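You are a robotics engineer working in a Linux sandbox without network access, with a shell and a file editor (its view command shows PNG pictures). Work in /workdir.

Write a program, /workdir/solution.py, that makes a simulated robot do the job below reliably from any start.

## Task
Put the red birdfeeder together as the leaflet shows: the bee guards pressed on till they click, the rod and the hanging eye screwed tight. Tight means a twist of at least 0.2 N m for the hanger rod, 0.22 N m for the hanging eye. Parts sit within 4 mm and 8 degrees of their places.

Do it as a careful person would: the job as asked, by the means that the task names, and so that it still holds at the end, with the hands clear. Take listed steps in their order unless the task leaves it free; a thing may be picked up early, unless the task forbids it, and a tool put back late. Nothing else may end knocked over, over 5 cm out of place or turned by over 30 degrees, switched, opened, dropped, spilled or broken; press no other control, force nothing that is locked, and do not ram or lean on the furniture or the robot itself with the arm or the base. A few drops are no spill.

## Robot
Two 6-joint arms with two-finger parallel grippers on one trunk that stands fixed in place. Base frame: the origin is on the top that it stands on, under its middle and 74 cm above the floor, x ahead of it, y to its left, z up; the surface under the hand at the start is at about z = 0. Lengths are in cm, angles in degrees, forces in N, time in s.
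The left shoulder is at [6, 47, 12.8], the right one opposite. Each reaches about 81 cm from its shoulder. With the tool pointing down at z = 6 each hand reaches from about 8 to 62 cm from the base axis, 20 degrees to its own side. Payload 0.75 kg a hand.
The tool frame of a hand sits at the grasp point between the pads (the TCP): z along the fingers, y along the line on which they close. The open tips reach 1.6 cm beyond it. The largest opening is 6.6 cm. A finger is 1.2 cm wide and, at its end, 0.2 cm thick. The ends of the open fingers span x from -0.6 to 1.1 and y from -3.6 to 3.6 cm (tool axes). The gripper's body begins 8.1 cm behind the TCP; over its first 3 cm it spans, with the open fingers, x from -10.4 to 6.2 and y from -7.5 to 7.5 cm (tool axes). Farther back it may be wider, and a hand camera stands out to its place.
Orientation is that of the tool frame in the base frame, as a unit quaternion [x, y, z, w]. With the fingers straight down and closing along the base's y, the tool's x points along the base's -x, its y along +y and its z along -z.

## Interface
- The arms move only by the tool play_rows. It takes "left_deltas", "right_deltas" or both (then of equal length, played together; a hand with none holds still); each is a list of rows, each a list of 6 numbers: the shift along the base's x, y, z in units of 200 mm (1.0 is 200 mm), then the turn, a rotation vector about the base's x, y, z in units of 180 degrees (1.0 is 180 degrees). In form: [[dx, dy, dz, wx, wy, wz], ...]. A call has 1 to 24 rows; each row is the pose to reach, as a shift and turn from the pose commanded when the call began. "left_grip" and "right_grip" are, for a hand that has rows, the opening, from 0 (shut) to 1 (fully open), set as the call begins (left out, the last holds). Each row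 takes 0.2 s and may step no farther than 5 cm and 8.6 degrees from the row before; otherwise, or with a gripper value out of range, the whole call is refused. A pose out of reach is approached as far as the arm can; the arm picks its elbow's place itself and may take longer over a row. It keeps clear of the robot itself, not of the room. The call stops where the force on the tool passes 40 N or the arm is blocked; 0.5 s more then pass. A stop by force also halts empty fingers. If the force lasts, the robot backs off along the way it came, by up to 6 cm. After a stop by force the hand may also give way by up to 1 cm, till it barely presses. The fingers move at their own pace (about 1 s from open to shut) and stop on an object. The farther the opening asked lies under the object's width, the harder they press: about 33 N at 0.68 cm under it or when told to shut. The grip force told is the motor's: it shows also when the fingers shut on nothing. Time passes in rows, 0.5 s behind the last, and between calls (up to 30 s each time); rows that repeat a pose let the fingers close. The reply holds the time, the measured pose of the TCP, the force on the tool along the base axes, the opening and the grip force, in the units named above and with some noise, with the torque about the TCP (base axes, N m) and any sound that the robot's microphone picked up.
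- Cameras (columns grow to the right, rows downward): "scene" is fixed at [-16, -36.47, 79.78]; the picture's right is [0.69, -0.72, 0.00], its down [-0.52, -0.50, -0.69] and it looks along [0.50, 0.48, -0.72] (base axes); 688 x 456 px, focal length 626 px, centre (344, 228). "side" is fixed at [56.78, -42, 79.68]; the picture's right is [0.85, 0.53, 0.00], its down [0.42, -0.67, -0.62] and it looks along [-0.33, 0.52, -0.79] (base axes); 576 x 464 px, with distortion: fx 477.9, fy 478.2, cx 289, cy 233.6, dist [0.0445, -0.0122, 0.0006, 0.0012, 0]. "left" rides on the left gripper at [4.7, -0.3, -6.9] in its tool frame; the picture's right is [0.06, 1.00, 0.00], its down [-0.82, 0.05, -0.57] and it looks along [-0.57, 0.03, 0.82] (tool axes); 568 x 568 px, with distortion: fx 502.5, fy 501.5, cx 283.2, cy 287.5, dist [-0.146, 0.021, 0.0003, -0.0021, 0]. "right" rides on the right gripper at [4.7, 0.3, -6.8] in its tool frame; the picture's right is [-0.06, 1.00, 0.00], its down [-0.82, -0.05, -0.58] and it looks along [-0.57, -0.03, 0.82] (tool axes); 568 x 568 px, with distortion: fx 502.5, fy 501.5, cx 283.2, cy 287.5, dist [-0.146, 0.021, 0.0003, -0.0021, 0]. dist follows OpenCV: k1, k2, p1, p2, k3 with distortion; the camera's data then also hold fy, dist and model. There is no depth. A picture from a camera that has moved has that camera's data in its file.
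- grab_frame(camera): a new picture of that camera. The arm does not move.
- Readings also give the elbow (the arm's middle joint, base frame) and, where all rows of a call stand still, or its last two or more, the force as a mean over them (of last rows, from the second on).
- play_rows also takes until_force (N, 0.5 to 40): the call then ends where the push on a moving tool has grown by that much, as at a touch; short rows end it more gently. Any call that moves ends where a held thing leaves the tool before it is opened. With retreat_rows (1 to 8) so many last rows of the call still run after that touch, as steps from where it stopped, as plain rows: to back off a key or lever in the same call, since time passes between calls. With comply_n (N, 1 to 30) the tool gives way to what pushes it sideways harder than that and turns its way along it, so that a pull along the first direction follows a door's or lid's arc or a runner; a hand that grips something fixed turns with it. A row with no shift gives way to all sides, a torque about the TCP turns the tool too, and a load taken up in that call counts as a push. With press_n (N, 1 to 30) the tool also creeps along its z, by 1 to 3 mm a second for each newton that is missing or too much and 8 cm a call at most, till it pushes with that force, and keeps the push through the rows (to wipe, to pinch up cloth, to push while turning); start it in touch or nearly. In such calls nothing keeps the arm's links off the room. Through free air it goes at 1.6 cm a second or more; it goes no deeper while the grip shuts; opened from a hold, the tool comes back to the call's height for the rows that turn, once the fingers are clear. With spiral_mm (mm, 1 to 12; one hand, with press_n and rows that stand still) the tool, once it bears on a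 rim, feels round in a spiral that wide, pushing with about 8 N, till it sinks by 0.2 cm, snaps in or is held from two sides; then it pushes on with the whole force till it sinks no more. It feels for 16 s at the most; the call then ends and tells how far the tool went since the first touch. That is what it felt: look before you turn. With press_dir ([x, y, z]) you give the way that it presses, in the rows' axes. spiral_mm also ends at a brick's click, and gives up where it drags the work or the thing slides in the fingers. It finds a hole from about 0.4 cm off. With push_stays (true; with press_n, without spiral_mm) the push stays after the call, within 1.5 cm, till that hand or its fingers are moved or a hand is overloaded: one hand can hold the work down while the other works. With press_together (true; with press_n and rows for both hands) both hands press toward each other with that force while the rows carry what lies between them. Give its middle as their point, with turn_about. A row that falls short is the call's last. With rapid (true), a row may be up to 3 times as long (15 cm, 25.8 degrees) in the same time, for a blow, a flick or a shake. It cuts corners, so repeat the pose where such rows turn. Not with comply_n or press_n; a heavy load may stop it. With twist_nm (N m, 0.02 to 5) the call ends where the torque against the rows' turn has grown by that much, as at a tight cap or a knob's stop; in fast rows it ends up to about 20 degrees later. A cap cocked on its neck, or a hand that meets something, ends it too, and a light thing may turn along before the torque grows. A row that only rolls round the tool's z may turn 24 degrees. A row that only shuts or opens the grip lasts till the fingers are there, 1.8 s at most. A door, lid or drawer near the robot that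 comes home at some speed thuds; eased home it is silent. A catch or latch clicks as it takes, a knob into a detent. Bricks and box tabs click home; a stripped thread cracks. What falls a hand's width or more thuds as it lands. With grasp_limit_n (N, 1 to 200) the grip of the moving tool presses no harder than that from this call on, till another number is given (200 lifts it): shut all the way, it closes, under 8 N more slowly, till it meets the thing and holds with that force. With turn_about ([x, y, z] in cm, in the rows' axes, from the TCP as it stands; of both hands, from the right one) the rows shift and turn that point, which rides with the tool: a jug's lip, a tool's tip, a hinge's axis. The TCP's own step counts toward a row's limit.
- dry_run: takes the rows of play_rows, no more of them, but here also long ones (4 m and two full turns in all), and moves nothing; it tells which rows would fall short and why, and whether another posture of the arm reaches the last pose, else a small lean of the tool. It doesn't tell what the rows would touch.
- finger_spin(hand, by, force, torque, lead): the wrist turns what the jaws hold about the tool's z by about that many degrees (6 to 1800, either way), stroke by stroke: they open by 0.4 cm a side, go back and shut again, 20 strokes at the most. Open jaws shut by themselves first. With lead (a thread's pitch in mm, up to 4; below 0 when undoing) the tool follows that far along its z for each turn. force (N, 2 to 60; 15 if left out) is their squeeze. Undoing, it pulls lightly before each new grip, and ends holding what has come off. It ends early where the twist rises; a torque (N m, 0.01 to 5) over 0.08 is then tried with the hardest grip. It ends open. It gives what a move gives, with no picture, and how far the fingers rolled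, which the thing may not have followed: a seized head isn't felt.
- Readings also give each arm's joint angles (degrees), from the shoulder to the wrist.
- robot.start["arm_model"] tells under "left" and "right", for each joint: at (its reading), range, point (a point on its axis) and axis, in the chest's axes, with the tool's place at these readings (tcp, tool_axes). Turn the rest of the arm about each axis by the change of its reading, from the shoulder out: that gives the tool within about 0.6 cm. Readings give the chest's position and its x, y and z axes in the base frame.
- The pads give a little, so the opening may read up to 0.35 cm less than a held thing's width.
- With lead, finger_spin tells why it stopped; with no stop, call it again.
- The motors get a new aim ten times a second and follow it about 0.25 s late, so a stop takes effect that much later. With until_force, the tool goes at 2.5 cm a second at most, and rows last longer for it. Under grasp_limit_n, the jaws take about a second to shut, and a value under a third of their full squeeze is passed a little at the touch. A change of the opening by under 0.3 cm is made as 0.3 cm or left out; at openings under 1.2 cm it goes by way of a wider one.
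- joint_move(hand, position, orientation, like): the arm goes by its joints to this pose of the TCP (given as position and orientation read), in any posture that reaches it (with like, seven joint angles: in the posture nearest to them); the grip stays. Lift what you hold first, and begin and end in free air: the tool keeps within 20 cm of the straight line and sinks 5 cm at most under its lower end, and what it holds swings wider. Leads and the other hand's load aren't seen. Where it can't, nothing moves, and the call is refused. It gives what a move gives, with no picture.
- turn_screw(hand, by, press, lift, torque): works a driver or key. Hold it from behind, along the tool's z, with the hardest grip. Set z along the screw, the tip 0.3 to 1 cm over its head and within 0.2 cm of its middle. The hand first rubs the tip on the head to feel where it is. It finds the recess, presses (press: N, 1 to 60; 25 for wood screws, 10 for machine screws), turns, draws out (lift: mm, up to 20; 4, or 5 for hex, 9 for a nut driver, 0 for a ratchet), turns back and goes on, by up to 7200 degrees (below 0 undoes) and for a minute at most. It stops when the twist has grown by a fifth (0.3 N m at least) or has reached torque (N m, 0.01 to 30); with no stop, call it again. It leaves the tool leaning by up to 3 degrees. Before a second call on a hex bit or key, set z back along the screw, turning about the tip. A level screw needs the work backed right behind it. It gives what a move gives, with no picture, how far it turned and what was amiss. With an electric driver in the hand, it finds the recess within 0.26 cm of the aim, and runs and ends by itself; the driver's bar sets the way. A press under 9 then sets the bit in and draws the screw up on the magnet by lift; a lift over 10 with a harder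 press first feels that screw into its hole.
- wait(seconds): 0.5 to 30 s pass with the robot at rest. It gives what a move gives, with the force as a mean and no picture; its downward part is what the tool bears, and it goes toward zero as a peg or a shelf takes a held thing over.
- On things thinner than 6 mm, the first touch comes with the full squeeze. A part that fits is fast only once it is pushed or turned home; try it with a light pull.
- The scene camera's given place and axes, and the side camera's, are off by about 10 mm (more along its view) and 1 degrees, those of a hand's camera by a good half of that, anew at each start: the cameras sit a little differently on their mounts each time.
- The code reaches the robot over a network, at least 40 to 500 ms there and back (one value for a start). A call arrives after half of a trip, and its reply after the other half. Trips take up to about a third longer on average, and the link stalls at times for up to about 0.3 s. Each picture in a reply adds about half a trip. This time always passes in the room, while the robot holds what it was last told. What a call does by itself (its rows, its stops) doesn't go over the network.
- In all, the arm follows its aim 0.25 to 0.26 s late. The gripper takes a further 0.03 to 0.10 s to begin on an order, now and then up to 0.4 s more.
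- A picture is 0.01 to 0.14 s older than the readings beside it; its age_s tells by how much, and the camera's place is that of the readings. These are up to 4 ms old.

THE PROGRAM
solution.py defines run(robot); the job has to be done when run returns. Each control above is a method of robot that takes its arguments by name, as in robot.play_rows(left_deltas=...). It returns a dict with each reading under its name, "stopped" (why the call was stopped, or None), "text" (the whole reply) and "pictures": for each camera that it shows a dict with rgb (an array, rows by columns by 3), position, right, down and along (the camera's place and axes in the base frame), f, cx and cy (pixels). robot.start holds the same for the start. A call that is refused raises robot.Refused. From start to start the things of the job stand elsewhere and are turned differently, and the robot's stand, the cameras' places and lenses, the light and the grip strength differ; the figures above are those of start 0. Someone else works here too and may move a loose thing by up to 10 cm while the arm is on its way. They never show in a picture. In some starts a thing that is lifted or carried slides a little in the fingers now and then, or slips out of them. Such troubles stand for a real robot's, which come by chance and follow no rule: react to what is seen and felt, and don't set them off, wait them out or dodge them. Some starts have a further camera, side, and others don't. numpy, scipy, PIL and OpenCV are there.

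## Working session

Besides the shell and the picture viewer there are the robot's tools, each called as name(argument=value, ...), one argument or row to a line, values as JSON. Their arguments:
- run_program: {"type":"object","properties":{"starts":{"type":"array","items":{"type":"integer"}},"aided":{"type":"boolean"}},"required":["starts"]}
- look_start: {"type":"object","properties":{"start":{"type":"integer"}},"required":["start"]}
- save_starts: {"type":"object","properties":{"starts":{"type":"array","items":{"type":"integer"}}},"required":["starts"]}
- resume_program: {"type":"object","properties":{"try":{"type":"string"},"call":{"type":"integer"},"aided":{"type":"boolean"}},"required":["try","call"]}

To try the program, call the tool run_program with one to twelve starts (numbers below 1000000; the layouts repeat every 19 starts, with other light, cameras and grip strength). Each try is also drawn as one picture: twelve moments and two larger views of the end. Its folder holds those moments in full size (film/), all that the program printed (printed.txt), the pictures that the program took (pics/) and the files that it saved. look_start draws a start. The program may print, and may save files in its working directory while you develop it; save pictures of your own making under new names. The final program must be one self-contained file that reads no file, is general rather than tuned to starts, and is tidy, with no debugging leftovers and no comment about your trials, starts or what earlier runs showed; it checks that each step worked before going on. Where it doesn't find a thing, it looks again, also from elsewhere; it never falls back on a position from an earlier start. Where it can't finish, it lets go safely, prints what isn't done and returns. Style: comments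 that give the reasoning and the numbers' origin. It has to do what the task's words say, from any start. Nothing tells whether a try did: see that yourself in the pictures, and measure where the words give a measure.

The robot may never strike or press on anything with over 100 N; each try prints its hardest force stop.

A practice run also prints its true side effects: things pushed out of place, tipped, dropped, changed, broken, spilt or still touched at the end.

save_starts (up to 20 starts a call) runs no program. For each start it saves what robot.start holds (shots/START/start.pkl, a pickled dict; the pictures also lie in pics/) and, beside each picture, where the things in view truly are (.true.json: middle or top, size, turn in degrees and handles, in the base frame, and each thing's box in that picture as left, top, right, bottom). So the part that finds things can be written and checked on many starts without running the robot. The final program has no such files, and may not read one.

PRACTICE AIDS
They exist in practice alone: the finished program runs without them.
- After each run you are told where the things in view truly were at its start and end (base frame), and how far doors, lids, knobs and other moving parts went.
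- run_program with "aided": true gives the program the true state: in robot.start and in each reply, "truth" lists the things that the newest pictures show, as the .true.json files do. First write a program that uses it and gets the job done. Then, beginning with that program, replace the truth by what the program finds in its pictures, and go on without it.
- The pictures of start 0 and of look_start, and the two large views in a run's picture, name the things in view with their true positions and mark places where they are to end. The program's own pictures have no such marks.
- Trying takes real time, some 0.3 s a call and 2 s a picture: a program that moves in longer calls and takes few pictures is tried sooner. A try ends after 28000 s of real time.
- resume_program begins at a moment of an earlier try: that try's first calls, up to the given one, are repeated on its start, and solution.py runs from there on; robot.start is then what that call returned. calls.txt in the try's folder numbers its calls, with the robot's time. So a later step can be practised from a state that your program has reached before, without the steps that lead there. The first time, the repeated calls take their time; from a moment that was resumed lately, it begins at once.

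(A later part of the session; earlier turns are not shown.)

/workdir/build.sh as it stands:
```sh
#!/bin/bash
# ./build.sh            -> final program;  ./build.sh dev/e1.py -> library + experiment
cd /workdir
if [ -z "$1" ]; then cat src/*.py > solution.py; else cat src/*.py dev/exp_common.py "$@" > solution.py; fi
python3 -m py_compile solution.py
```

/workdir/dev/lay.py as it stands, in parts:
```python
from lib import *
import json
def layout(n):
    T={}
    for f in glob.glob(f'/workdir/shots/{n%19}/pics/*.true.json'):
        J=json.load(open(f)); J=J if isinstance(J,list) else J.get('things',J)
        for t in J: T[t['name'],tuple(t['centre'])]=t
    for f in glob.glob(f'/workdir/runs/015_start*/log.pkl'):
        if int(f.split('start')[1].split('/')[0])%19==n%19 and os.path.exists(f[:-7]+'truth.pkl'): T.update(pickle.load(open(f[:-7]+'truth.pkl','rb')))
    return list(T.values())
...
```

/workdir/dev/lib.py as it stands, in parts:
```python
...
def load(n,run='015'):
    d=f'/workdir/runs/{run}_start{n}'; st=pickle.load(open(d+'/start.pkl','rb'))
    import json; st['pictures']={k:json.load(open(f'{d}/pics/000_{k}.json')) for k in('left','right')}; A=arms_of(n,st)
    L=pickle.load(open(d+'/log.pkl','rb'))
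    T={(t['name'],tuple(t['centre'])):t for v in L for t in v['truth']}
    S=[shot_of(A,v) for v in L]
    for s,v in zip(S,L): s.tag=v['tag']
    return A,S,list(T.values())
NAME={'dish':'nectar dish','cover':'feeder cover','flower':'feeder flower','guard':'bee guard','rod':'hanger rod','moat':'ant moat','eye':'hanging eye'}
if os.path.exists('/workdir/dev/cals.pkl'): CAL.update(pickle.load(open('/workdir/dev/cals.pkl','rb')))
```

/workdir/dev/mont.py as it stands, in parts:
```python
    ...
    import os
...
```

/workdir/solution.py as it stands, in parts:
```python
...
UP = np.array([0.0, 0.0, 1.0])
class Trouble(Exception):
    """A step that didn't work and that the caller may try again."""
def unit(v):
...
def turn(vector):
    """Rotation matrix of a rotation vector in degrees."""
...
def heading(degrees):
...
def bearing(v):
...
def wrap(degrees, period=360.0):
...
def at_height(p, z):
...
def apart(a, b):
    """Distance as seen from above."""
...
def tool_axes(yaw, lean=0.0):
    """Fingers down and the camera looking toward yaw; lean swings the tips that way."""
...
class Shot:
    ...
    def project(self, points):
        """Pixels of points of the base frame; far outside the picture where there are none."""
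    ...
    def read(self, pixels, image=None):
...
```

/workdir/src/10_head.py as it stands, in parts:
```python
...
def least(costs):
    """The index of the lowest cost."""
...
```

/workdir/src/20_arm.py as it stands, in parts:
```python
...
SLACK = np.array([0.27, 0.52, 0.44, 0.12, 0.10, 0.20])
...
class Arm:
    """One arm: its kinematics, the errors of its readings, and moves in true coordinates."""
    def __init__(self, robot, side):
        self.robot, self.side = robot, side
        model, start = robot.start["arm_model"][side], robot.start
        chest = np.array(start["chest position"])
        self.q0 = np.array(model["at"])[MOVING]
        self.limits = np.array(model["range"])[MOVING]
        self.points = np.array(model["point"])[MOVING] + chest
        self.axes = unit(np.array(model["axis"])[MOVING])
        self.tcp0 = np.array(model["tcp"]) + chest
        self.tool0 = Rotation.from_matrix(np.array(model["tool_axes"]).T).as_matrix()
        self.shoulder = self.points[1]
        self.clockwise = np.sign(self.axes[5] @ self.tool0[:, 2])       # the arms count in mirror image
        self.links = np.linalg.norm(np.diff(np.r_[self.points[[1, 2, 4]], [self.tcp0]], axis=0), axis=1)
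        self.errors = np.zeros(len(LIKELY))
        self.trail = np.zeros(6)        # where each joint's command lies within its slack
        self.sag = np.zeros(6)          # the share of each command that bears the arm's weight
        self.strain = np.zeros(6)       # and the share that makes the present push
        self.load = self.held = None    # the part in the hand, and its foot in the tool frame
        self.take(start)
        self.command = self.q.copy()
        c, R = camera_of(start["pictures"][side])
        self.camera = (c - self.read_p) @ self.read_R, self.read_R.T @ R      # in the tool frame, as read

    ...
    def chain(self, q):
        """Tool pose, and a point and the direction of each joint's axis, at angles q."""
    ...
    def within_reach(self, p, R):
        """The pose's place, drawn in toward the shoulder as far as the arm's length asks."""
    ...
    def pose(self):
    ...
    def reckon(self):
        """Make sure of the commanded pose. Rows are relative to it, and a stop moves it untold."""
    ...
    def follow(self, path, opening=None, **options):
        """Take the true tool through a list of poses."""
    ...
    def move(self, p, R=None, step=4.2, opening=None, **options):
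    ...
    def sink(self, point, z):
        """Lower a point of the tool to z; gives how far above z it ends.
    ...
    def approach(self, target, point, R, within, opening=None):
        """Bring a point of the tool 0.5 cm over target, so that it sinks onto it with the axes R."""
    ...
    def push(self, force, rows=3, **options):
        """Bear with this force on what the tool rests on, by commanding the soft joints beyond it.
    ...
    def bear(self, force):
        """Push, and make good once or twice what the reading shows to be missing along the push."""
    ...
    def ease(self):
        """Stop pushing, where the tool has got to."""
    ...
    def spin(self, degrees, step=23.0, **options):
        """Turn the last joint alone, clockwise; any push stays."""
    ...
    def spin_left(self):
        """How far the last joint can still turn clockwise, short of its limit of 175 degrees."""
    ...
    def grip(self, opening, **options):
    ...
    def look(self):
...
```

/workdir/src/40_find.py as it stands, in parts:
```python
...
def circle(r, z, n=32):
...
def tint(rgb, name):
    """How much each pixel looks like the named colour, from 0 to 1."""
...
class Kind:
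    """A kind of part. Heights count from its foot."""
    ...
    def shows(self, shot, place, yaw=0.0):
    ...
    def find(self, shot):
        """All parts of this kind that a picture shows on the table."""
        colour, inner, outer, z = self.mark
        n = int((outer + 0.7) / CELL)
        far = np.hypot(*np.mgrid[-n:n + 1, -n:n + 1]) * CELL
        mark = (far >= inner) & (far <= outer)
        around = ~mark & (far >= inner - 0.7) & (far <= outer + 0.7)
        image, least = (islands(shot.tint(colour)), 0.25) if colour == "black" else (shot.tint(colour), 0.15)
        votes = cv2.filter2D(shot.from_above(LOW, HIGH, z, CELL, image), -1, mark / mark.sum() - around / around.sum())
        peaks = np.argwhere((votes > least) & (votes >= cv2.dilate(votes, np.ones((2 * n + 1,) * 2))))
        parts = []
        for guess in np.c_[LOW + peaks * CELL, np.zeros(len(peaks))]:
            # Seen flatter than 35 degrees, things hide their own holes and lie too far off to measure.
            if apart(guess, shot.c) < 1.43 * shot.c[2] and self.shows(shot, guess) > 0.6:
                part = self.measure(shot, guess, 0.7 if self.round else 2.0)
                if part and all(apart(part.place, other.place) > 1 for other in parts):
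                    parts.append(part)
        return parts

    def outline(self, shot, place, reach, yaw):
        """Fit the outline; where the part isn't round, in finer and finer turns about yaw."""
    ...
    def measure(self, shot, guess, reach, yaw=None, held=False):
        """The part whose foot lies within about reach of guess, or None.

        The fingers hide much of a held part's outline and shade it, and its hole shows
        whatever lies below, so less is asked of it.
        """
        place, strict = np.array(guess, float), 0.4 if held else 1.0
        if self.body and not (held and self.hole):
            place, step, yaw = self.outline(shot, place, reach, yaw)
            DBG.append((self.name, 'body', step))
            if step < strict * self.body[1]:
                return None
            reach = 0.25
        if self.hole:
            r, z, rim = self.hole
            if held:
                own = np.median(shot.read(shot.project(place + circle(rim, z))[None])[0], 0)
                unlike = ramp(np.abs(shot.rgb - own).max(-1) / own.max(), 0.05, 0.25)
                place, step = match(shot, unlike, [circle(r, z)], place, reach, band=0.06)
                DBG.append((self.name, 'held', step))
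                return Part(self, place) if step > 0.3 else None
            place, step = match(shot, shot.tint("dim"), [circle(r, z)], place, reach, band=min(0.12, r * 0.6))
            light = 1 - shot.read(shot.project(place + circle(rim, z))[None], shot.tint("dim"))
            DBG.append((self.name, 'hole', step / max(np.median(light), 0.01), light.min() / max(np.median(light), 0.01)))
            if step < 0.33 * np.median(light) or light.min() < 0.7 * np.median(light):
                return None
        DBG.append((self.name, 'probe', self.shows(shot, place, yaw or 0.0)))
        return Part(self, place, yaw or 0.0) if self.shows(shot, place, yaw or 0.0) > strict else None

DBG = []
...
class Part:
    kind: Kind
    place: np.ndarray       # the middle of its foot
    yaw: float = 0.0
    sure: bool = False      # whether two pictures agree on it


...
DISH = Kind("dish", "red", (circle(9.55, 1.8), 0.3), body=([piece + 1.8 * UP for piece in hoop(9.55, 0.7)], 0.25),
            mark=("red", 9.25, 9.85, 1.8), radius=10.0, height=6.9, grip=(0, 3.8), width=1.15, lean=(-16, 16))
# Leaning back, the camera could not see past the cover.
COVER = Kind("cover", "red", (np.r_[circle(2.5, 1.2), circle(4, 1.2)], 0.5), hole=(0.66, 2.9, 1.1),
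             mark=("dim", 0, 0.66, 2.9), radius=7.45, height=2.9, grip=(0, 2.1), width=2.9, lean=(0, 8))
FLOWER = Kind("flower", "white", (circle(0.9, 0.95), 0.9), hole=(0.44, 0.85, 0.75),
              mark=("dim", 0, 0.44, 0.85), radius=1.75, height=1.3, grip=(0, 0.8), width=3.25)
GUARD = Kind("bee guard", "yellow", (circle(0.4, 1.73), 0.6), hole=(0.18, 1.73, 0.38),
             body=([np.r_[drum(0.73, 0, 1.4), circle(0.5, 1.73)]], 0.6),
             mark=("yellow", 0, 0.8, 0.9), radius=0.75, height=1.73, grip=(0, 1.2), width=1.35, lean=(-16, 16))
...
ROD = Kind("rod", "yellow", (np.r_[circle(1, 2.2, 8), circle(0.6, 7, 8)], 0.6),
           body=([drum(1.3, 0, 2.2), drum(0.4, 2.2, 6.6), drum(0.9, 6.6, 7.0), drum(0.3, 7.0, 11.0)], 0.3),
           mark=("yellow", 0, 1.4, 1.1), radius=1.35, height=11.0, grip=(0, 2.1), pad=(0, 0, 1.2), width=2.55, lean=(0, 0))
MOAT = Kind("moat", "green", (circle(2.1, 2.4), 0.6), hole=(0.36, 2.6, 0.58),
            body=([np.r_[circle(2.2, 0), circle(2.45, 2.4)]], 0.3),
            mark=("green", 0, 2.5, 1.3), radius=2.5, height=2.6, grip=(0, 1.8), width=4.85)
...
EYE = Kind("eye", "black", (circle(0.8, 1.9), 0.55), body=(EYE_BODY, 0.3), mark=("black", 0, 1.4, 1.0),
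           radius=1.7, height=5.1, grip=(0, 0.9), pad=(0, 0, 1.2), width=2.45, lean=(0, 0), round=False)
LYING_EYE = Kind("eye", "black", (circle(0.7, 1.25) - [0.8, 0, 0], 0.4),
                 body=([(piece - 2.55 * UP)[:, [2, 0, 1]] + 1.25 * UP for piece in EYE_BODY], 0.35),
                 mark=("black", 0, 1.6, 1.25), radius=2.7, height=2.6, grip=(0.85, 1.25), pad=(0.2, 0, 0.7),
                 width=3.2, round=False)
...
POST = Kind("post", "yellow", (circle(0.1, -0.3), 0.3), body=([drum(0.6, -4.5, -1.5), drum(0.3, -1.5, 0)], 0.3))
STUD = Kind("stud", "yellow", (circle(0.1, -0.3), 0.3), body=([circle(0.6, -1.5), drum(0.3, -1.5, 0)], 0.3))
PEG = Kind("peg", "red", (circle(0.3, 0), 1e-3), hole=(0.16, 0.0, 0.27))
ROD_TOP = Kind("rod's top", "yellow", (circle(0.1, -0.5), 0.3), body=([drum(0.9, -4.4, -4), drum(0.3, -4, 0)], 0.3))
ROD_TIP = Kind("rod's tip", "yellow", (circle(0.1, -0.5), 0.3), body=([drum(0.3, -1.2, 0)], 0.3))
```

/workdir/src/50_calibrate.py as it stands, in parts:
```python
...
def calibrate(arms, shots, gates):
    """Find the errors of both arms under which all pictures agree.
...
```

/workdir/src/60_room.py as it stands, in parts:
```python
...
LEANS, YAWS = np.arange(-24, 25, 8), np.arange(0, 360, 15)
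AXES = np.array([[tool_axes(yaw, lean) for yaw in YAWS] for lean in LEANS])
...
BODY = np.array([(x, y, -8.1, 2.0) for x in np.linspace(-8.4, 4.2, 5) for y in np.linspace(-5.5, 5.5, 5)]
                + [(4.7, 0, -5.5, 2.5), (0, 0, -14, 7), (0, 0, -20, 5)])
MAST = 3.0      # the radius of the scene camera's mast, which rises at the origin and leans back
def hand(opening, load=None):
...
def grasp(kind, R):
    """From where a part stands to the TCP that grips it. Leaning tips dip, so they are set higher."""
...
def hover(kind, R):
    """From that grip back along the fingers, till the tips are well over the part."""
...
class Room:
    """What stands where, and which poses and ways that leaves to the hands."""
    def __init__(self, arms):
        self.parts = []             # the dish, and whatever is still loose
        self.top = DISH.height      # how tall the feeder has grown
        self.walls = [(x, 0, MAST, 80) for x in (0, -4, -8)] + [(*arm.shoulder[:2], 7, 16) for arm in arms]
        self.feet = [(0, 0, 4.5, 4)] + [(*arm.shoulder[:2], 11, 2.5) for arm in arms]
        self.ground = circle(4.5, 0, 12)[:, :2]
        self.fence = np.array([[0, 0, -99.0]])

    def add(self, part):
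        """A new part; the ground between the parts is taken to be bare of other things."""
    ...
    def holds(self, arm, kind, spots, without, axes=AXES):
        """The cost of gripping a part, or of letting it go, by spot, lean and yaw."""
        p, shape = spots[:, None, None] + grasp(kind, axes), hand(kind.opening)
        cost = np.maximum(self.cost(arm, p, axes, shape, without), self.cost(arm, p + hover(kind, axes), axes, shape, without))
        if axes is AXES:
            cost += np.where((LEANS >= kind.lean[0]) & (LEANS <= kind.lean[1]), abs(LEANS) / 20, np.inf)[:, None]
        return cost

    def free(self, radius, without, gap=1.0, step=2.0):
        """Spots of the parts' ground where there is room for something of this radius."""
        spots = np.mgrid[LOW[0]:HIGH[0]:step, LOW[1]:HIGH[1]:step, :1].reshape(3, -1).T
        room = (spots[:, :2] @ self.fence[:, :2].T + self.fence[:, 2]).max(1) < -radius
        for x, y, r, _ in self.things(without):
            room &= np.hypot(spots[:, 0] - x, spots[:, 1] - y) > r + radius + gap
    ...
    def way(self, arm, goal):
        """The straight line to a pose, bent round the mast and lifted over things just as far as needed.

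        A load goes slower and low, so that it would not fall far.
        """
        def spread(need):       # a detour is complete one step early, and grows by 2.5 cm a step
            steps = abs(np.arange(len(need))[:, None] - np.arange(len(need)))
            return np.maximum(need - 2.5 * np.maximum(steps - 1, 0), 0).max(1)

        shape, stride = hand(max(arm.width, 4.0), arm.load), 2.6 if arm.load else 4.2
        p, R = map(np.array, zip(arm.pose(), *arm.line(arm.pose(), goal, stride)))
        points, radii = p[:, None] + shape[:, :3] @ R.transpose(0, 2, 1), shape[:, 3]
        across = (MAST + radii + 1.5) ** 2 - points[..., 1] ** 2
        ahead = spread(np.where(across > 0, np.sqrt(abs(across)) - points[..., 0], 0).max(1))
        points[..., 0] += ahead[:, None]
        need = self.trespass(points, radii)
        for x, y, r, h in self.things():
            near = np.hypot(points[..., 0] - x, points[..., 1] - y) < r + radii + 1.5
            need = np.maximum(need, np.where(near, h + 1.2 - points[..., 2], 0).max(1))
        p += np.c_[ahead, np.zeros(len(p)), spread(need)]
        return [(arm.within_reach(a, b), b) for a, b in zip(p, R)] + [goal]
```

```bash
cd /workdir && python - <<'E'
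s=open('src/40_find.py').read()
s=s.replace("image, least = (islands","image, enough = (islands").replace("(votes > least)","(votes > enough)")
s=s.replace('''    sure: bool = False      # whether two pictures agree on it
''','''    fit: float = 1.0        # the step of colour across its outline
    sightings: int = 1      # none where it has gone missing
''')
s=s.replace('''        place, strict = np.array(guess, float), 0.4 if held else 1.0
''','''        place, fit, strict = np.array(guess, float), 1.0, 0.4 if held else 1.0
''')
s=s.replace('''            place, step, yaw = self.outline(shot, place, reach, yaw)
            DBG.append((self.name, 'body', step))
            if step < strict * self.body[1]:''','''            place, fit, yaw = self.outline(shot, place, reach, yaw)
            DBG.append((self.name, 'body', fit))
            if fit < strict * self.body[1]:''')
s=s.replace("return Part(self, place, yaw or 0.0) if self.shows","return Part(self, place, yaw or 0.0, fit) if self.shows")
open('src/40_find.py','w').write(s)
s=open('src/20_arm.py').read()
s=s.replace('''        self.load = self.held = None    # the part in the hand, and its foot in the tool frame
''','''        # The part in the hand, its foot in the tool frame, and tool axes with which it stands upright.
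        self.load = self.held = self.upright = None
''')
open('src/20_arm.py','w').write(s)
s=open('src/60_room.py').read()
s=s.replace("+ [(4.7, 0, -5.5, 2.5), (0, 0, -14, 7), (0, 0, -20, 5)])","+ [(4.7, 0, -5.5, 2.5), (5, 0, -14, 4), (-5, 0, -14, 4), (4, 0, -21, 4), (-4, 0, -21, 4)])")
s=s.replace('''        shape, stride = hand(max(arm.width, 4.0), arm.load), 2.6 if arm.load else 4.2
''','''        shape, stride = hand(max(arm.width, 4.0)), 4.2
        if arm.load:
            shape, stride = np.r_[hand(arm.width, arm.load.kind), [(*arm.held, arm.load.kind.radius)]], 2.6
''')
s=s.replace('''            cost += np.where((LEANS >= kind.lean[0]) & (LEANS <= kind.lean[1]), abs(LEANS) / 20, np.inf)[:, None]
        return cost
''','''            cost += np.where((LEANS >= kind.lean[0]) & (LEANS <= kind.lean[1]), abs(LEANS) / 20, np.inf)[:, None]
        return cost

    def grips(self, arm, part, axes=AXES):
        """The cost of gripping a part where it is, by lean and yaw."""
        fits = part.kind.round | (abs(wrap(YAWS - part.yaw, 180 if axes is AXES else 360)) <= 7.5)
        return np.where(fits, self.holds(arm, part.kind, part.place[None], [part], axes)[0], np.inf)
''')
open('src/60_room.py','w').write(s)
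E
cat > src/70_hands.py <<'E'


# ------------------------------------------------------- looking and carrying

# The first look round, for either arm: bearing from its shoulder toward the other arm, distance and
# height of the TCP, and the hand's roll and lean. The views overlap and differ in every joint, as
# the calibration needs, and stay above the tallest loose part. The first is also the arm's rest.
VIEWS = [(5, 30, 25, 0, -10), (22, 21, 24, 70, -10), (40, 45, 20, 100, 0), (35, 35, 24, 0, -14),
         (62, 46, 20, -70, 0), (64, 50, 19, -160, -18), (57, 34, 25, 0, -15), (78, 31, 22, 0, -5)]
MORE_VIEWS = [(28, 38, 22, -60, -10), (48, 26, 23, 50, -15), (50, 44, 21, 30, -20), (68, 38, 22, 110, -10)]
# Where to look for what is missing; one picture shows some 12 cm to all sides.
SPOTS = [np.array([x, y, 0.0]) for x in (10, 24, 38, 52) for y in range(-36, 55, 15) if x > 10 or abs(y) < 38]
# The lying eye is taken by its ring with the hand leaning one way, and stood up by leaning it the
# other way. The body stays 3 cm over the table in both; the eye rights itself by the last 5 degrees.
TILTED, RAISED = (np.array([[tool_axes(yaw, lean) for yaw in YAWS]]) for lean in (-32, 53))


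def view(arm, way, far, z, roll, lean):
    inward = -np.sign(arm.shoulder[1])
    return at_height(arm.shoulder + far * heading(inward * way), z), tool_axes(inward * (way + roll), lean)


class Hands:
    """Both arms at the table: they find, pick up, carry and put down. One works while the other rests."""

    def __init__(self, robot):
        self.arms = [Arm(robot, side) for side in ("left", "right")]
        self.room = Room(self.arms)
        self.busy = None
        self.kinds = [DISH, COVER, FLOWER, GUARD, ROD, MOAT, LYING_EYE]
        self.loose = {kind.name: 5 if kind in (FLOWER, GUARD) else 1 for kind in self.kinds}     # what should be there

    def travel(self, arm, p, R, opening=None):
        if self.busy not in (None, arm):
            self.rest(self.busy)
        self.busy = arm
        if arm.follow(self.room.way(arm, (p, R)), opening)["stopped"]:
            raise Trouble(f"the {arm.side} arm was stopped on its way")

    def rest(self, arm):
        self.travel(arm, *view(arm, *VIEWS[0]), 6.6)
        self.busy = None

    def nearest(self, spot):
        return min(self.arms, key=lambda arm: apart(arm.shoulder, spot))

    def known(self, kind):
        return [part for part in self.room.parts if part.kind.name == kind.name and part.sightings]

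    def note(self, shot):
        """Take the parts that a picture shows into the room."""
        found = [part for kind in self.kinds if self.loose[kind.name] for part in kind.find(shot)]
        for part in found:
            # The eye fits both of its poses a little, and what sits on the feeder seems to lie behind it.
            if any(other.kind.name == part.kind.name and other.fit > part.fit and not part.kind.round for other in found):
                continue
            seen_at = part.place + (shot.c - part.place) * 5 / shot.c[2]
            if part.kind is not DISH and any(apart(seen_at, dish.place) < COVER.radius for dish in self.known(DISH)):
                continue
            alike = [old for old in self.room.parts if old.kind.name == part.kind.name]
            same = [old for old in alike if apart(old.place, part.place) < 1.5] or [old for old in alike if not old.sightings]
            if same:
                part.sightings += same[0].sightings
                vars(same[0]).update(vars(part))
            else:
                self.room.add(part)

    def survey(self):
        """Look the table over, calibrate the arms by what they saw, and find the parts."""
        shots = []
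        for arm in self.arms:
            arm.reckon()
            self.rest(arm)
        for views in (VIEWS, MORE_VIEWS):
            for arm in self.arms:
                for numbers in views:
                    self.travel(arm, *view(arm, *numbers), 6.6)
                    shots.append(arm.look())
            # The second round starts from the first one's result, and so pairs the sightings better.
            calibrate(self.arms, shots, (6, 4, 2.5, 1.5, 0.8))
            if calibrate(self.arms, shots, (0.8, 0.4, 0.2)).min() >= 12:
                break
        for shot in shots:
            self.note(shot)
        for kind in self.kinds:
            self.search(kind, SPOTS[2])

    def regard(self, arm, spot, distance):
        """A picture of a spot, from as steeply above as suits the arm, and clear of the fingers."""
        sight = AXES @ unit(np.array([-0.47, 0, 1]))
        p = spot - distance * sight - AXES @ arm.camera[0]
        roll = wrap(YAWS - bearing(spot - arm.shoulder)) - arm.roll(*arm.pose())
        cost = self.room.cost(arm, p, AXES, hand(6.6)) + 6 * (1 + sight[..., 2]) + abs(roll) / 200
        if not np.isfinite(cost.min()):
            raise Trouble("there is no room to look")
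        self.travel(arm, p[least(cost)], AXES[least(cost)], 6.6)
        return arm.look()

    def search(self, kind, near):
        """Look over the table, from near outward, till no part of this kind is missing."""
        for spot in sorted([near, *SPOTS], key=lambda spot: apart(spot, near)):
            if len(self.known(kind)) >= self.loose[kind.name]:
                break
            arm = self.nearest(spot)
            if self.busy and apart(self.busy.shoulder, spot) < 58:
                arm = self.busy
            try:
                self.note(self.regard(arm, at_height(spot, 0), 28))
            except Trouble:
                continue
        self.room.parts = [part for part in self.room.parts if part.sightings or part.kind.name != kind.name]

    def candidates(self, kind):
        """The known parts of a kind, and of them those that two pictures agree on, if there are any."""
        if not self.known(kind):
            self.search(kind, SPOTS[2])
        parts = self.known(kind)
        if not parts:
            raise Trouble(f"no {kind.name} is to be seen")
        return [part for part in parts if part.sightings > 1] or parts

    def pick(self, arm, part, R):
        """Grip a part, measure how it sits in the hand, and lift it."""
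        kind = part.kind
        self.travel(arm, part.place + grasp(kind, R) + hover(kind, R), R, 6.6)
        arm.reckon()
        shot = arm.look()
        seen = kind.measure(shot, part.place, 1.2, part.yaw)
        if not seen:
            part.sightings = 0
            raise Trouble(f"the {kind.name} isn't where it was")
        part.place, part.yaw = seen.place, seen.yaw
        if not kind.round:
            R = turn([0, 0, wrap(part.yaw - bearing(-R[:, 0]), 180)]) @ R
        target = part.place + kind.grip[0] * heading(part.yaw) + grasp(kind, R) + R @ kind.pad
        arm.approach(target, kind.pad, R, 0.12, kind.opening)
        if arm.sink(kind.pad, target[2]) > 0.5:
            raise Trouble(f"the fingers don't get down to the {kind.name}")
        arm.grip(0)
        if abs(arm.width - kind.width) > 0.35:
            raise Trouble(f"the fingers didn't close on the {kind.name} as they should")
        # The part still stands on the table, so one picture tells where it is in the hand.
        seen = kind.measure(arm.look(), part.place, 0.5, part.yaw, held=True) or part
        p, now = arm.pose()
        arm.load, arm.held, arm.upright = part, (seen.place - p) @ now, R
        self.room.parts.remove(part)
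        self.lift(arm, 2.0)

    def lift(self, arm, z):
        """Raise the foot of the held part straight up to z."""
        p, R = arm.pose()
        reply = arm.move(arm.within_reach(p + (z - arm.spot(arm.held)[2]) * UP, R), step=1.0)
        if reply["stopped"] or arm.width < 0.8:
            raise Trouble(f"the {arm.load.kind.name} didn't come along")

    def release(self, arm):
        kind, (p, R) = arm.load.kind, arm.pose()
        arm.grip(min(arm.width + 2.2, 6.6))
        arm.load = None
        arm.move(p + hover(kind, R), R, step=2.0)

    def put(self, arm, spot, R):
        part = arm.load
        self.travel(arm, spot + 2 * UP - R @ arm.held, R)
        arm.approach(spot, arm.held, R, 0.5)
        # The soft arm turns 0.2 cm too far into 2 N, which stands the part squarely on the table.
        if arm.sink(arm.held, -0.2) > 1.2:
            raise Trouble(f"something is in the way under the {part.kind.name}")
        part.place = at_height(arm.spot(arm.held), 0)
        part.yaw += bearing(-R[:, 0]) - bearing(-arm.upright[:, 0])
        part.sightings = 2
        self.room.add(part)
        self.release(arm)

    def put_aside(self, arm):
        """Put down what the hand holds, on the handiest free spot."""
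        kind, axes = arm.load.kind, np.array([[turn([0, 0, by]) @ arm.upright for by in YAWS]])
        spots = self.room.free(kind.radius, [])
        cost = self.room.holds(arm, kind, spots, [], axes)[:, 0]
        cost += 0.1 * np.linalg.norm(spots - arm.spot(arm.held), axis=1)[:, None]
        if not np.isfinite(cost).any():
            raise Trouble(f"there is no room to put the {kind.name} down")
        spot, yaw = least(cost)
        self.put(arm, spots[spot], axes[0, yaw])

    def carry(self, part, onward, most=np.inf, stand=False):
        """Move a part to the free spot from which it can best go on, if that costs less than most.

        onward gives the cost of going on from spots, by spot and by the part's yaw there.
        With stand, the lying eye is stood up on the way.
        """
        kind, before, after = (EYE, TILTED, RAISED) if stand else (part.kind, AXES, AXES)
        spots = self.room.free(kind.radius, [part], step=1.0 if kind is DISH else 2.0)
        later = onward(spots) + 0.03 * np.linalg.norm(spots - part.place, axis=1)[:, None]
        spots, later = spots[later.min(1) < most], later[later.min(1) < most]
        turned = np.rint((part.yaw + 90 * stand + YAWS - YAWS[:, None]) / 15).astype(int) % len(YAWS)
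        plan = None
        for arm in self.arms:
            grips = self.room.grips(arm, part, before)
            if len(spots) and grips.min() < most:
                # By spot, lean, the yaw to pick it up with and the yaw to put it down with.
                cost = (grips[..., None] + self.room.holds(arm, kind, spots, [part], after)[:, :, None]
                        + later[:, None, turned])
                if cost.min() < most:
                    most, plan = cost.min(), (arm, *least(cost))
        if not plan:
            return False
        arm, spot, lean, first, second = plan
        self.pick(arm, part, before[lean, first])
        if part.kind is LYING_EYE and EYE not in self.kinds:
            self.kinds.append(EYE)
        if stand:       # its foot is now the end of its barrel, and its ring spans from pad to pad
            arm.held = arm.held + (1.25 * UP - 2.55 * heading(part.yaw)) @ arm.upright
            arm.upright = tool_axes(part.yaw, 53)
            part.kind, part.yaw = EYE, part.yaw + 90
        self.put(arm, spots[spot], after[lean, second])
        return True
E
cat > src/80_job.py <<'E'


# -------------------------------------------------------------------- the job

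@dataclass
class Seat:
    """How a kind of part goes onto the feeder. The heights were measured with the fingers."""
    target: Kind            # what it is put over
    top: float              # the height of that
    foot: float             # the height of the part's foot once it is on
    home: float = None      # and once it is pressed or screwed home
    sight: tuple = (-0.25, 0, 1)    # a line of sight past the held part, in the tool frame


SEATS = {COVER: Seat(POST, 6.85, 2.6, sight=(-1.66, 0, 1)),
         FLOWER: Seat(PEG, 5.4, 3.8),
         GUARD: Seat(PEG, 5.4, 5.3, 4.6),
         ROD: Seat(STUD, 6.85, 6.1, 5.5),
         MOAT: Seat(ROD_TOP, 16.5, 12.7, sight=(-0.24, 0.35, 1)),
         EYE: Seat(ROD_TIP, 16.5, 15.6, 15.3)}
# An upright hand reaches over the rod's top up to 52 cm from its shoulder; the feeder may yet slide.
WORK_REACH = 50.5
# The reading of the twist holds 0.05 N m of the wrist's own friction. This leaves 0.28 N m in
# the thread, a quarter more than the eye needs.
TIGHT = 0.33


class Job(Hands):
    def __init__(self, robot):
        super().__init__(robot)
        self.pegs = None        # their places, and how many parts each one bears, while that is sure

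    @property
    def dish(self):
        return max(self.candidates(DISH), key=lambda part: part.sightings)

    @property
    def main(self):
        """The arm that does the screwing."""
        return self.nearest(self.dish.place)

    def inspect(self, arm):
        """Look at the feeder from above, while it has no rod: where it is, and what is on it."""
        dish = self.dish
        shot = self.regard(arm, dish.place + 5 * UP, 19)
        covered = COVER.shows(shot, dish.place + SEATS[COVER].foot * UP) > 0.8
        middle = (STUD if covered else POST).measure(shot, dish.place + SEATS[COVER].top * UP, 1.5)
        if not middle:
            dish.sightings = 0
            raise Trouble("the feeder isn't where it was")
        dish.place = at_height(middle.place, 0)
        self.loose[COVER.name] = int(not covered)
        if not covered:
            return
        # The five pegs stand 5 cm from the middle. Each has a dark dot on top, unless a guard hides it.
        round_about = dish.place + circle(5.0, 0, 5 * 72)

        def mean(colour, points):
            return shot.read(shot.project(round_about[:, None] + points), shot.tint(colour)).mean(1)

        flower, guard = mean("white", circle(0.95, 4.75, 16)), mean("yellow", circle(0.4, 6.33, 16))
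        dot = mean("dim", circle(0.07, 5.4, 4)) - mean("dim", circle(0.27, 5.4, 8))
        pegs = (flower + guard + 2 * dot).reshape(5, 72).sum(0).argmax() + 72 * np.arange(5)
        parts = np.where(guard[pegs] > 0.4, 2, flower[pegs] > 0.5)
        DBG.append(('pegs', flower[pegs], guard[pegs], dot[pegs]))
        if (dot[pegs][parts == 0] > 0.08).sum() < (parts == 0).sum() - 2:
            raise Trouble("the cover's pegs aren't to be seen")
        self.pegs = round_about[pegs], parts
        self.loose[FLOWER.name], self.loose[GUARD.name] = (parts < 1).sum(), (parts < 2).sum()

    def lookout(self, arm, kind, place, R, held):
        """Where the TCP has to be for the camera to see a place of the feeder past the held part."""
        seat = SEATS[kind]
        sight, camera = R @ seat.sight, R @ arm.camera[0]
        z = self.room.top + 1.2 - held[..., 2:] + camera[..., 2:]
        return place + seat.top * UP + sight * (z - seat.top) / sight[..., 2:] - camera

    def fits(self, arm, kind, places, without):
        """The cost of setting a part on the feeder, by place, lean and yaw."""
        shape, places, without = hand(kind.opening, kind), places[:, None, None], [self.dish, *without]
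        seated = places + SEATS[kind].foot * UP + grasp(kind, AXES)
        poses = [seated, seated + hover(kind, AXES), self.lookout(arm, kind, places, AXES, -grasp(kind, AXES))]
        return np.max([self.room.cost(arm, p, AXES, shape, without) for p in poses], 0)

    def routes(self, kind, places, part):
        """The arms that may set a part on the places, what that costs them, and what it costs from other spots."""
        arms = [self.main] if kind in (ROD, EYE) else self.arms
        fits = np.array([self.fits(arm, kind, places, [part]) for arm in arms])
        setting = fits.min((1, 3))[:, None, :, None]

        def onward(spots):
            cost = (np.array([self.room.holds(arm, kind, spots, [part]) for arm in arms]) + setting).min((0, 2))
            return np.minimum(cost, np.roll(cost, len(YAWS) // 2, 1)) if not kind.round else cost.min(1)[:, None] + 0 * YAWS

        return arms, fits, onward

    def fetch(self, kind, places):
        """Pick up a part with an arm that can set it on one of the places; gives the arm, place and axes.

        Where no arm can do both with ease, the part is first moved to a spot that suits.
        """
        parts, moved = self.candidates(kind), False
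        while True:
            plans = []
            for part in parts:
                arms, fits, onward = self.routes(kind, places, part)
                cost = np.array([self.room.grips(arm, part) for arm in arms]) + fits.min((1, 3))[..., None]
                # Far parts go first, while the pegs that their arm can reach are still free.
                rank = min(cost.min(), 99) if cost.min() > 4 else -apart(part.place, self.main.shoulder)
                plans.append((rank, part, cost, fits, onward))
            _, part, cost, fits, onward = min(plans, key=lambda plan: plan[0])
            if moved or cost.min() <= 4 or not self.carry(part, onward, cost.min() + 1):
                break
            parts, moved = [part], True
        if not np.isfinite(cost.min()):
            raise Trouble(f"no arm gets the {kind.name} to its place")
        a, lean, yaw = least(cost)
        place, second = least(fits[a, :, lean])
        self.pick(arms[a], part, AXES[lean, yaw])
        return arms[a], places[place], AXES[lean, second]

    def sight(self, arm, place, R):
        """Look past the held part at where it is to go; gives the top of that."""
        kind, seat = arm.load.kind, SEATS[arm.load.kind]
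        self.travel(arm, self.lookout(arm, kind, place, R, R @ arm.held), R)
        shot = arm.look()
        yaw = arm.load.yaw + bearing(-R[:, 0]) - bearing(-arm.upright[:, 0])
        held = kind.measure(shot, arm.spot(arm.held), 0.5, yaw, held=True)
        if not held or apart(held.place, arm.spot(arm.held)) > 0.12:
            raise Trouble(f"the {kind.name} has moved in the fingers")
        target = seat.target.measure(shot, at_height(place, seat.top), 0.9)
        if not target:
            self.dish.sightings = 0
            raise Trouble(f"the {seat.target.name} isn't where it was")
        # The flat view past the cover can only confirm the place.
        return at_height(place, seat.top) if kind is COVER else target.place

    def insert(self, arm, target, R):
        """Lower the held part over the target; tells whether it went down to its seat."""
        seat = SEATS[arm.load.kind]
        arm.approach(target, arm.held, R, 0.04)
        # A part that misses stays on top, where the soft arm presses it with 9 N for each cm too far.
        entry = max(seat.foot, seat.top - 0.7)
        if arm.sink(arm.held, entry - 0.2) > 0.55:
            return False
        if entry > seat.foot:
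            arm.move(at_height(target, seat.foot - 0.3) - R @ arm.held, R, step=0.5, until_force=10)
            arm.sink(arm.held, seat.foot - 0.25)
        return abs(arm.spot(arm.held)[2] - seat.foot) < 0.4

    def press(self, arm):
        """Press the held guard till it clicks. The push leans inward, since the pegs stand near the dish's tipping edge."""
        way = unit(0.18 * unit(at_height(self.dish.place - arm.spot(arm.held), 0)) - UP)
        for force in range(12, 55, 5):
            reply = arm.push(force * way)
            clicked = any(word in reply["text"].partition("heard")[2] for word in ("snap", "click"))
            if clicked or reply["stopped"] or -arm.force @ way > 33:       # a call is stopped at 40 N
                break
        arm.ease()
        return clicked

    def mount(self, kind, places):
        """Set a part on one of the places; gives the arm, which still holds it."""
        arm, place, R = self.fetch(kind, places)
        self.pegs = None
        for _ in range(3):
            target = self.sight(arm, place, R)
            if self.insert(arm, target, R) and (kind is not GUARD or self.press(arm)):
                self.loose[kind.name] -= 1
                if SEATS[kind].target is not PEG:
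                    self.dish.place = at_height(target, 0)
                return arm
            self.lift(arm, self.room.top + 1.2)
        raise Trouble(f"the {kind.name} doesn't go on")

    def regrip(self, arm, kind, foot):
        """Find the part that is being screwed, and close the fingers squarely on it."""
        yaw = bearing(-arm.pose()[1][:, 0])
        seen = kind.measure(arm.look(), at_height(self.dish.place, foot), 0.8, yaw, held=True)
        if not seen:
            raise Trouble(f"the {kind.name} isn't on the feeder")
        self.dish.place = at_height(seen.place, 0)
        target = seen.place + kind.grip[1] * UP
        arm.approach(target, kind.pad, tool_axes(yaw if kind.round else seen.yaw), 0.08)
        arm.sink(kind.pad, target[2])
        arm.grip(0)
        if abs(arm.width - kind.width) > 0.35:
            raise Trouble(f"the fingers didn't close on the {kind.name} as they should")

    def screw(self, arm, kind):
        """Screw the part in the hand tight, stroke by stroke.

        Only the table's friction holds the feeder, with 0.02 N m for each N of push. So quick
        strokes under a light push run the thread down, and slow ones under a firm push tighten it.
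        """
        seat, turned, firm = SEATS[kind], 0.0, 0
        period = 10 if kind.round else 180      # the eye's ring has to pass between the fingers
        for _ in range(30):
            arm.load, before = None, arm.spin_left()
            arm.bear(-UP * (13 + 4 * firm if firm else 10))
            if firm:
                reply = arm.spin(min(before, 75), step=3, twist_nm=TIGHT - 0.01)
            else:
                reply = arm.spin(before, twist_nm=0.15)
            turned, twist = turned + before - arm.spin_left(), arm.torque[2]
            firm = min(firm + 1, 4) if reply["stopped"] or twist > 0.15 else 0
            tight = firm > 1 and twist >= TIGHT
            arm.ease()
            arm.grip(kind.opening)
            if tight:
                p, R = arm.pose()
                arm.move(p + hover(kind, R), step=2.0)
                return
            arm.spin(-((330 - arm.spin_left()) // period * period))
            self.regrip(arm, kind, max(seat.foot - turned / 3600, seat.home))        # the pitch is 1 mm
        raise Trouble(f"the {kind.name} doesn't get tight")

    # The steps. Each starts from what is seen, so that it can be taken up again after any trouble.

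    def place_dish(self):
        """Leave the dish where it is, unless no arm could work over the top of its rod there."""
        dish = self.dish
        if apart(dish.place, self.main.shoulder) > WORK_REACH:
            handy = self.nearest(self.candidates(COVER)[0].place)

            def onward(spots):
                far = [np.linalg.norm((spots - arm.shoulder)[:, :2], axis=1) for arm in self.arms]
                cost = np.min([np.where(f < WORK_REACH - 1, 3.0 * (arm is not handy), np.inf) for f, arm in zip(far, self.arms)], 0)
                return (cost + 0.5 * np.linalg.norm(spots - dish.place, axis=1))[:, None] + 0 * YAWS

            if not self.carry(dish, onward, 20):
                raise Trouble("there is no room for the dish within reach")
        self.inspect(self.main)

    def fit_cover(self):
        if self.loose[COVER.name]:
            self.release(self.mount(COVER, self.dish.place[None]))
        self.inspect(self.main)
        if self.loose[COVER.name]:
            raise Trouble("the cover isn't on the dish")

    def fit_on_peg(self, kind, left):
        """Add flowers or guards till only so many are left."""
        under = [FLOWER, GUARD].index(kind)
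        if not self.pegs:
            self.inspect(self.main)
        if self.loose[kind.name] > left:
            places, parts = self.pegs
            if under not in parts:
                raise Trouble(f"no peg is ready for a {kind.name}")
            arm = self.mount(kind, places[parts == under])
            self.release(arm)
            self.inspect(arm if apart(arm.shoulder, self.dish.place) < 60 else self.main)
        if self.loose[kind.name] > left:
            raise Trouble(f"the {kind.name} isn't on its peg")

    def fit_rod(self):
        arm = self.mount(ROD, self.dish.place[None])
        self.room.top = SEATS[ROD].foot + ROD.height
        self.screw(arm, ROD)
        self.room.top = SEATS[MOAT].top

    def fit_moat(self):
        self.release(self.mount(MOAT, self.dish.place[None]))

    def fit_eye(self):
        part, places = self.candidates(EYE)[0], self.dish.place[None]
        onward = self.routes(EYE, places, part)[2]
        if part.kind is LYING_EYE and not self.carry(part, onward, 9, stand=True):
            # Lay it down afresh, where the tilted hand has room for it.
            self.carry(part, lambda spots: self.room.holds(self.main, LYING_EYE, spots, [part], TILTED)[:, 0])
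            if not self.carry(part, onward, stand=True):
                raise Trouble("there is no room to stand the eye up")
        arm = self.mount(EYE, places)
        self.room.top = SEATS[EYE].foot + EYE.height
        self.screw(arm, EYE)

    def recover(self):
        """Free the working hand, and find whatever has gone missing."""
        arm, self.pegs = self.busy, None
        if arm:
            if arm.strain.any():
                arm.ease()
            if arm.load:
                arm.grip(0)
            if arm.load and arm.width < 0.8:
                arm.load.place, arm.load.sightings = at_height(arm.spot(arm.held), 0), 0
                self.room.parts.append(arm.load)
                arm.load = None
            if not arm.load:
                arm.grip(min(arm.width + 2.2, 6.6))
            p, R = arm.pose()
            arm.move(arm.within_reach(p + 1.5 * UP, R))
            arm.reckon()
            if arm.load:
                self.put_aside(arm)
        for part in [part for part in self.room.parts if not part.sightings]:
            self.search(part.kind, part.place)

    def persist(self, step, *arguments):
        """Take a step, and take it up again after each trouble; tells whether it got done."""
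        for attempt in range(8):
            try:
                if attempt:
                    self.recover()
                step(*arguments)
                return True
            except (Trouble, self.arms[0].robot.Refused) as trouble:
                print(f"Trouble: {trouble}.")
        return False

    def finish(self):
        if self.busy:
            self.rest(self.busy)


def run(robot):
    job = Job(robot)
    steps = [("looking the table over", job.survey), ("the dish", job.place_dish), ("the cover", job.fit_cover),
             *[(f"{kind.name} {5 - left}", job.fit_on_peg, kind, left) for kind in (FLOWER, GUARD) for left in range(4, -1, -1)],
             ("the rod", job.fit_rod), ("the moat", job.fit_moat), ("the eye", job.fit_eye)]
    while steps and job.persist(*steps[0][1:]):
        steps.pop(0)
    if steps:
        print("Not done:", ", ".join(step[0] for step in steps))
        job.persist(job.recover)
    else:
        print("The feeder is put together.")
    job.persist(job.finish)
E
./build.sh && wc -l solution.py
```

```text
1391 solution.py
```

```bash
cd /workdir && wc -l src/* && cd dev && cat > mock.py <<'E'
# kinematic dry run of the planner on the true layouts
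from lib import *
from lay import layout
import lib, time, traceback
K={'nectar dish':DISH,'feeder cover':COVER,'feeder flower':FLOWER,'bee guard':GUARD,'hanger rod':ROD,'ant moat':MOAT,'hanging eye':LYING_EYE}
class Refused(Exception): pass
def play(self,commands,opening=None,**k):
    if opening is not None: self.width=opening if opening>0 else J.want
    q0=self.command
    for q in commands:
        n=int(np.abs(q-q0).max()/4)+1
        for s in range(1,n+1): check(self,q0+(q-q0)*s/n)
        q0=q
    self.command=np.array(commands[-1]); self.q=self.command.copy(); self.read_p,self.read_R=self.chain(self.q)[:2]
    ST['rows']+=len(commands)+3
    return dict(stopped=None,text='heard: snap')
def check(arm,q):
    p,R=arm.chain(q)[:2]; sh=hand(arm.width); P=p+sh[:,:3]@R.T; r=sh[:,3]
    for t in CL:
        c=np.array(t['centre'])
        if 'leaflet' in t['name']:
            n=heading(t['yaw']+90); u=(P-c)@n+9.65; v=abs((P-c)@np.cross(UP,n))-21
            g=np.maximum.reduce([P[:,2]/1.73-u-r,v-r,P[:,2]-26.5]).min()
        else: g=np.maximum(np.hypot(*(P-c)[:,:2].T)-max(t['size'][:2])/2-r,P[:,2]-t['size'][2]).min()
        if g<ST['gap'][0]: ST['gap']=(round(g,1),t['name'],ST['step'])
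    g=(np.hypot(*P[:,:2].T)-3-r).min()
    if g<ST['mast'][0]: ST['mast']=(round(g,1),ST['step'])
    ST['q5']=min(ST['q5'],abs(q[4]))
Arm.play=play; Arm.reckon=lambda s:None; Arm.look=lambda s:None; Arm.bear=lambda s,f:None; Arm.push=lambda s,f:dict(stopped=None,text='heard: snap')
lib.SLACK[:]=0
Kind.measure=lambda s,shot,g,reach,yaw=None,held=False:Part(s,np.array(g,float),yaw or 0.)
def lean_of(R): return int(round(-np.degrees(np.arcsin(R[2,0]))))
class M(Job):
    def survey(s):
        for a in s.arms: s.rest(a)
        for t in T:
            if t['name'] in K and all(apart(p.place,t['centre'])>1 for p in s.room.parts): s.room.add(Part(K[t['name']],at_height(t['centre'],0),t['yaw']-90,1,2))
        s.state=np.zeros(5,int)
        for k in s.kinds: assert len(s.known(k))==s.loose[k.name],k.name
    def inspect(s,arm):
        s.regard(arm,s.dish.place+5*UP,19); s.pegs=s.dish.place+circle(5,0,5)@turn([0,0,17*N]).T,s.state.copy()
    def pick(s,arm,part,R):
        s.want=part.kind.width; ST['step']=part.kind.name; O.append('%s%s%s'%(arm.side[0].upper(),part.kind.name[:2],'%+d'%lean_of(R) if lean_of(R) else '')); ST['n']+=1; super().pick(arm,part,R)
    def put(s,arm,spot,R): O[-1]+='>(%d,%d)'%tuple(spot[:2]); super().put(arm,spot,R)
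    def insert(s,arm,t,R):
        if arm.load.kind in(FLOWER,GUARD): s.state[np.linalg.norm(s.dish.place+circle(5,0,5)@turn([0,0,17*N]).T-t,axis=1).argmin()]+=1
        return super().insert(arm,t,R)
    def screw(s,arm,kind):
        arm.spin(arm.spin_left()); arm.spin(-330); arm.spin(165); s.release(arm)
    def persist(s,step,*a):
        try: step(*a); return True
        except Trouble as e: O.append('TROUBLE '+str(e)); traceback.print_exc(limit=-3) if len(sys.argv)==2 else 0; return False
def mk(robot):
    global J; J=M(robot); return J
lib.Job=mk
for N in [int(a) for a in sys.argv[1:]] or range(19):
    T=layout(N); CL=[t for t in T if t['name'] not in K]; O=[]; ST=dict(gap=(99,),mast=(99,),step='',rows=0,n=0,q5=99)
    if not any('leaflet' in t['name'] for t in CL): ST['noleaf']=1
    t0=time.time(); lib.print=lambda *a:None
    try: lib.run(types.SimpleNamespace(start=pickle.load(open(f'/workdir/shots/{N}/start.pkl','rb')),Refused=Refused))
    except AssertionError as e: O.append('missing %s'%e)
    print(N,ST['n'],ST['gap'],ST['mast'],'q5 %d'%ST['q5'],ST['rows'],'%.0fs'%(time.time()-t0),*O,flush=True)
E
sed -i 's/^from lib import \*$/from lib import */' mock.py; OMP_NUM_THREADS=1 timeout 570 python mock.py 0 1 2
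```

```text
   63 src/10_head.py
  290 src/20_arm.py
   73 src/30_shot.py
  214 src/40_find.py
   81 src/50_calibrate.py
  124 src/60_room.py
  217 src/70_hands.py
  329 src/80_job.py
 1391 total
0 17 (np.float64(0.6), 'birdfeeder leaflet', 'flower') (np.float64(6.8), 'bee guard') q5 27 1837 21s Lco Rfl-24 Lfl+24 Lfl+16 Lfl Rfl>(28,0) Lfl Lbe+16 Lbe+16 Lbe Lbe Rbe>(28,0) Lbe Lro Lmo Ley-32>(38,6) Ley
1 19 (np.float64(1.3), 'juicing bowl', 'flower') (np.float64(1.1), 'bee guard') q5 20 1935 17s Rdi>(38,-10) Lco>(12,6) Rco Rfl Rfl Rfl Rfl Rfl Rbe Rbe-8 Rbe Rbe Rbe Lro>(24,0) Rro Lmo>(26,0) Rmo Rey-32>(48,-22) Rey
2 17 (np.float64(0.8), 'juicing bowl', 'bee guard') (np.float64(4.1), 'flower') q5 18 1782 17s Lco Rfl+24 Lfl+8 Lfl+8 Lfl Lfl Lbe+16 Lbe+8 Lbe Lbe Rbe>(22,-2) Lbe Lro Lmo Ley>(48,24) Ley-32>(48,24) Ley
```

```bash
cd /workdir/dev && sed -i 's/ST\[.gap.\]=(round(g,1)/ST["gap"]=(round(float(g),1)/; s/ST\[.mast.\]=(round(g,1)/ST["mast"]=(round(float(g),1)/' mock.py && (OMP_NUM_THREADS=1 timeout 570 python mock.py 3 4 5 6 7 8 9 10 > out/m1.txt 2>&1 & OMP_NUM_THREADS=1 timeout 570 python mock.py 11 12 13 14 15 16 17 18 > out/m2.txt 2>&1; wait; cat out/m1.txt out/m2.txt)
```

```text
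3 17 (3.7, 'juicing bowl', 'bee guard') (1.4, 'flower') q5 18 1866 10s Rdi>(33,-6) Lco+8 Lfl+16 Rfl Rfl Rfl Rfl Rbe Rbe Rbe Rbe Rbe Lro>(20,0) Rro Lmo+24 Rey-32>(18,-8) Rey
4 17 (0.9, 'birdfeeder leaflet', 'moat') (2.3, 'flower') q5 27 1785 15s Lco Rfl+16 Rfl Rfl+16 Rfl+16 Lfl Rbe Rbe Rbe+16 Rbe+16 Rbe>(18,-2) Lbe Lro Lmo Ley+8>(46,10) Ley-32>(46,14) Ley
5 16 (-1.4, 'juicing bowl', 'eye') (3.8, 'bee guard') q5 35 1739 11s Lco Rfl+16 Lfl+16 Lfl+8 Lfl Lfl Rbe+16 Lbe+8 Lbe Lbe Rbe>(28,0) Lbe Lro Lmo Rey-32>(26,0) Ley
6 17 (-2.3, 'birdfeeder leaflet', 'eye') (2.1, 'bee guard') q5 24 1974 7s Ldi+8>(35,7) Lco Rfl Rfl+16 Rfl+16 Rfl+24 Lfl+16 Rbe+8 Rbe+16 Rbe+16 Lbe+8 Lbe Lro Lmo Rey+8>(22,-12) Rey-32>(22,-2) Ley
7 15 (2.1, 'juicing bowl', 'bee guard') (2.0, 'eye') q5 29 1670 5s Lco Rfl Rfl Rfl+16 Lfl+24 Lfl+8 Rbe Rbe+8 Rbe+16 Rbe-16 Lbe Lro Lmo+8 Rey-32>(18,-4) Ley
8 13 (-0.6, 'juicing bowl', 'flower') (1.4, 'flower') q5 25 1388 28s Lco Rfl+24 Lfl+24 Lfl+16 Lfl Lfl Lbe+8 Rbe>(28,0) Lbe Rbe>(28,0) Lbe Rbe>(28,0) Lbe TROUBLE no arm gets the bee guard to its place
9 15 (1.3, 'birdfeeder leaflet', 'flower') (1.5, 'eye') q5 30 1772 5s Lco Rfl+16 Rfl+8 Lfl Lfl Lfl-8 Rbe+8 Rbe+8 Rbe+16 Lbe+16 Lbe Lro Lmo Rey-32>(12,-4) Ley
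10 16 (3.0, 'juicing bowl', 'bee guard') (1.6, 'flower') q5 27 1833 7s Lco Rfl Rfl+16 Lfl Lfl Lfl Rbe+16 Rbe+16 Rbe+16 Lbe+16 Lbe Lro Lmo Rey>(18,-10) Rey-32>(20,-2) Ley
11 16 (1.9, 'juicing bowl', 'bee guard') (3.1, 'eye') q5 27 1704 5s Ldi>(32,5) Lco Rfl Rfl Rfl+8 Rfl+16 Lfl Rbe Rbe+8 Rbe+16 Lbe+16 Lbe Lro Lmo Rey-32>(20,-4) Ley
12 15 (-1.2, 'birdfeeder leaflet', 'flower') (1.0, 'bee guard') q5 26 1832 5s Lco Rfl+16 Rfl+8 Rfl+24 Lfl Lfl Rbe+8 Rbe+8 Rbe-16 Lbe+8 Lbe Lro Lmo Rey-32>(22,-2) Ley
13 16 (14.0, 'blue square cover', 'rod') (1.5, 'eye') q5 14 1701 6s Rdi>(26,2) Lco Rfl Rfl Rfl Rfl Rfl+8 Rbe Rbe Rbe Rbe+16 Rbe+8 Lro Lmo+8 Rey-32>(10,-8) Ley
14 17 (4.2, 'foam sieve', 'bee guard') (4.2, 'flower') q5 25 1782 18s Lco Lfl+16 Lfl+8 Lfl Lfl Lfl Lbe+8 Lbe Lbe Rbe>(22,-2) Lbe Rbe>(28,0) Lbe Lro Lmo Rey-32>(34,2) Ley
15 15 (3.8, 'foam sieve', 'bee guard') (4.0, 'flower') q5 28 1659 5s Lco Rfl+16 Rfl+16 Rfl+24 Lfl Lfl Rbe Rbe+16 Rbe+16 Lbe+8 Lbe+16 Lro Lmo Rey-32>(42,10) Ley
16 18 (9.0, 'red round cover', 'moat') (1.5, 'bee guard') q5 27 1853 16s Ldi>(32,5) Lco Rfl Rfl Rfl+16 Lfl+8 Lfl Rbe Rbe Rbe+16 Rbe+16 Rbe>(12,-4) Lbe Lro Lmo Rey>(16,-12) Rey-32>(18,-4) Ley
17 17 (2.6, 'foam sieve', 'flower') (4.4, 'bee guard') q5 27 1862 19s Lco Rfl+24 Rfl+24 Lfl+16 Lfl Lfl Lbe+16 Lbe Lbe Rbe+8>(32,2) Lbe Rbe>(28,0) Lbe Lro Lmo Ley-32>(42,8) Ley
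18 16 (5.1, 'foam sieve', 'bee guard') (1.5, 'flower') q5 33 1839 11s Lco Rfl+16 Lfl+16 Lfl Lfl Lfl Rbe+16 Rbe+16 Lbe Lbe Rbe>(16,-4) Lbe Lro Lmo Rey-32>(42,10) Ley
```

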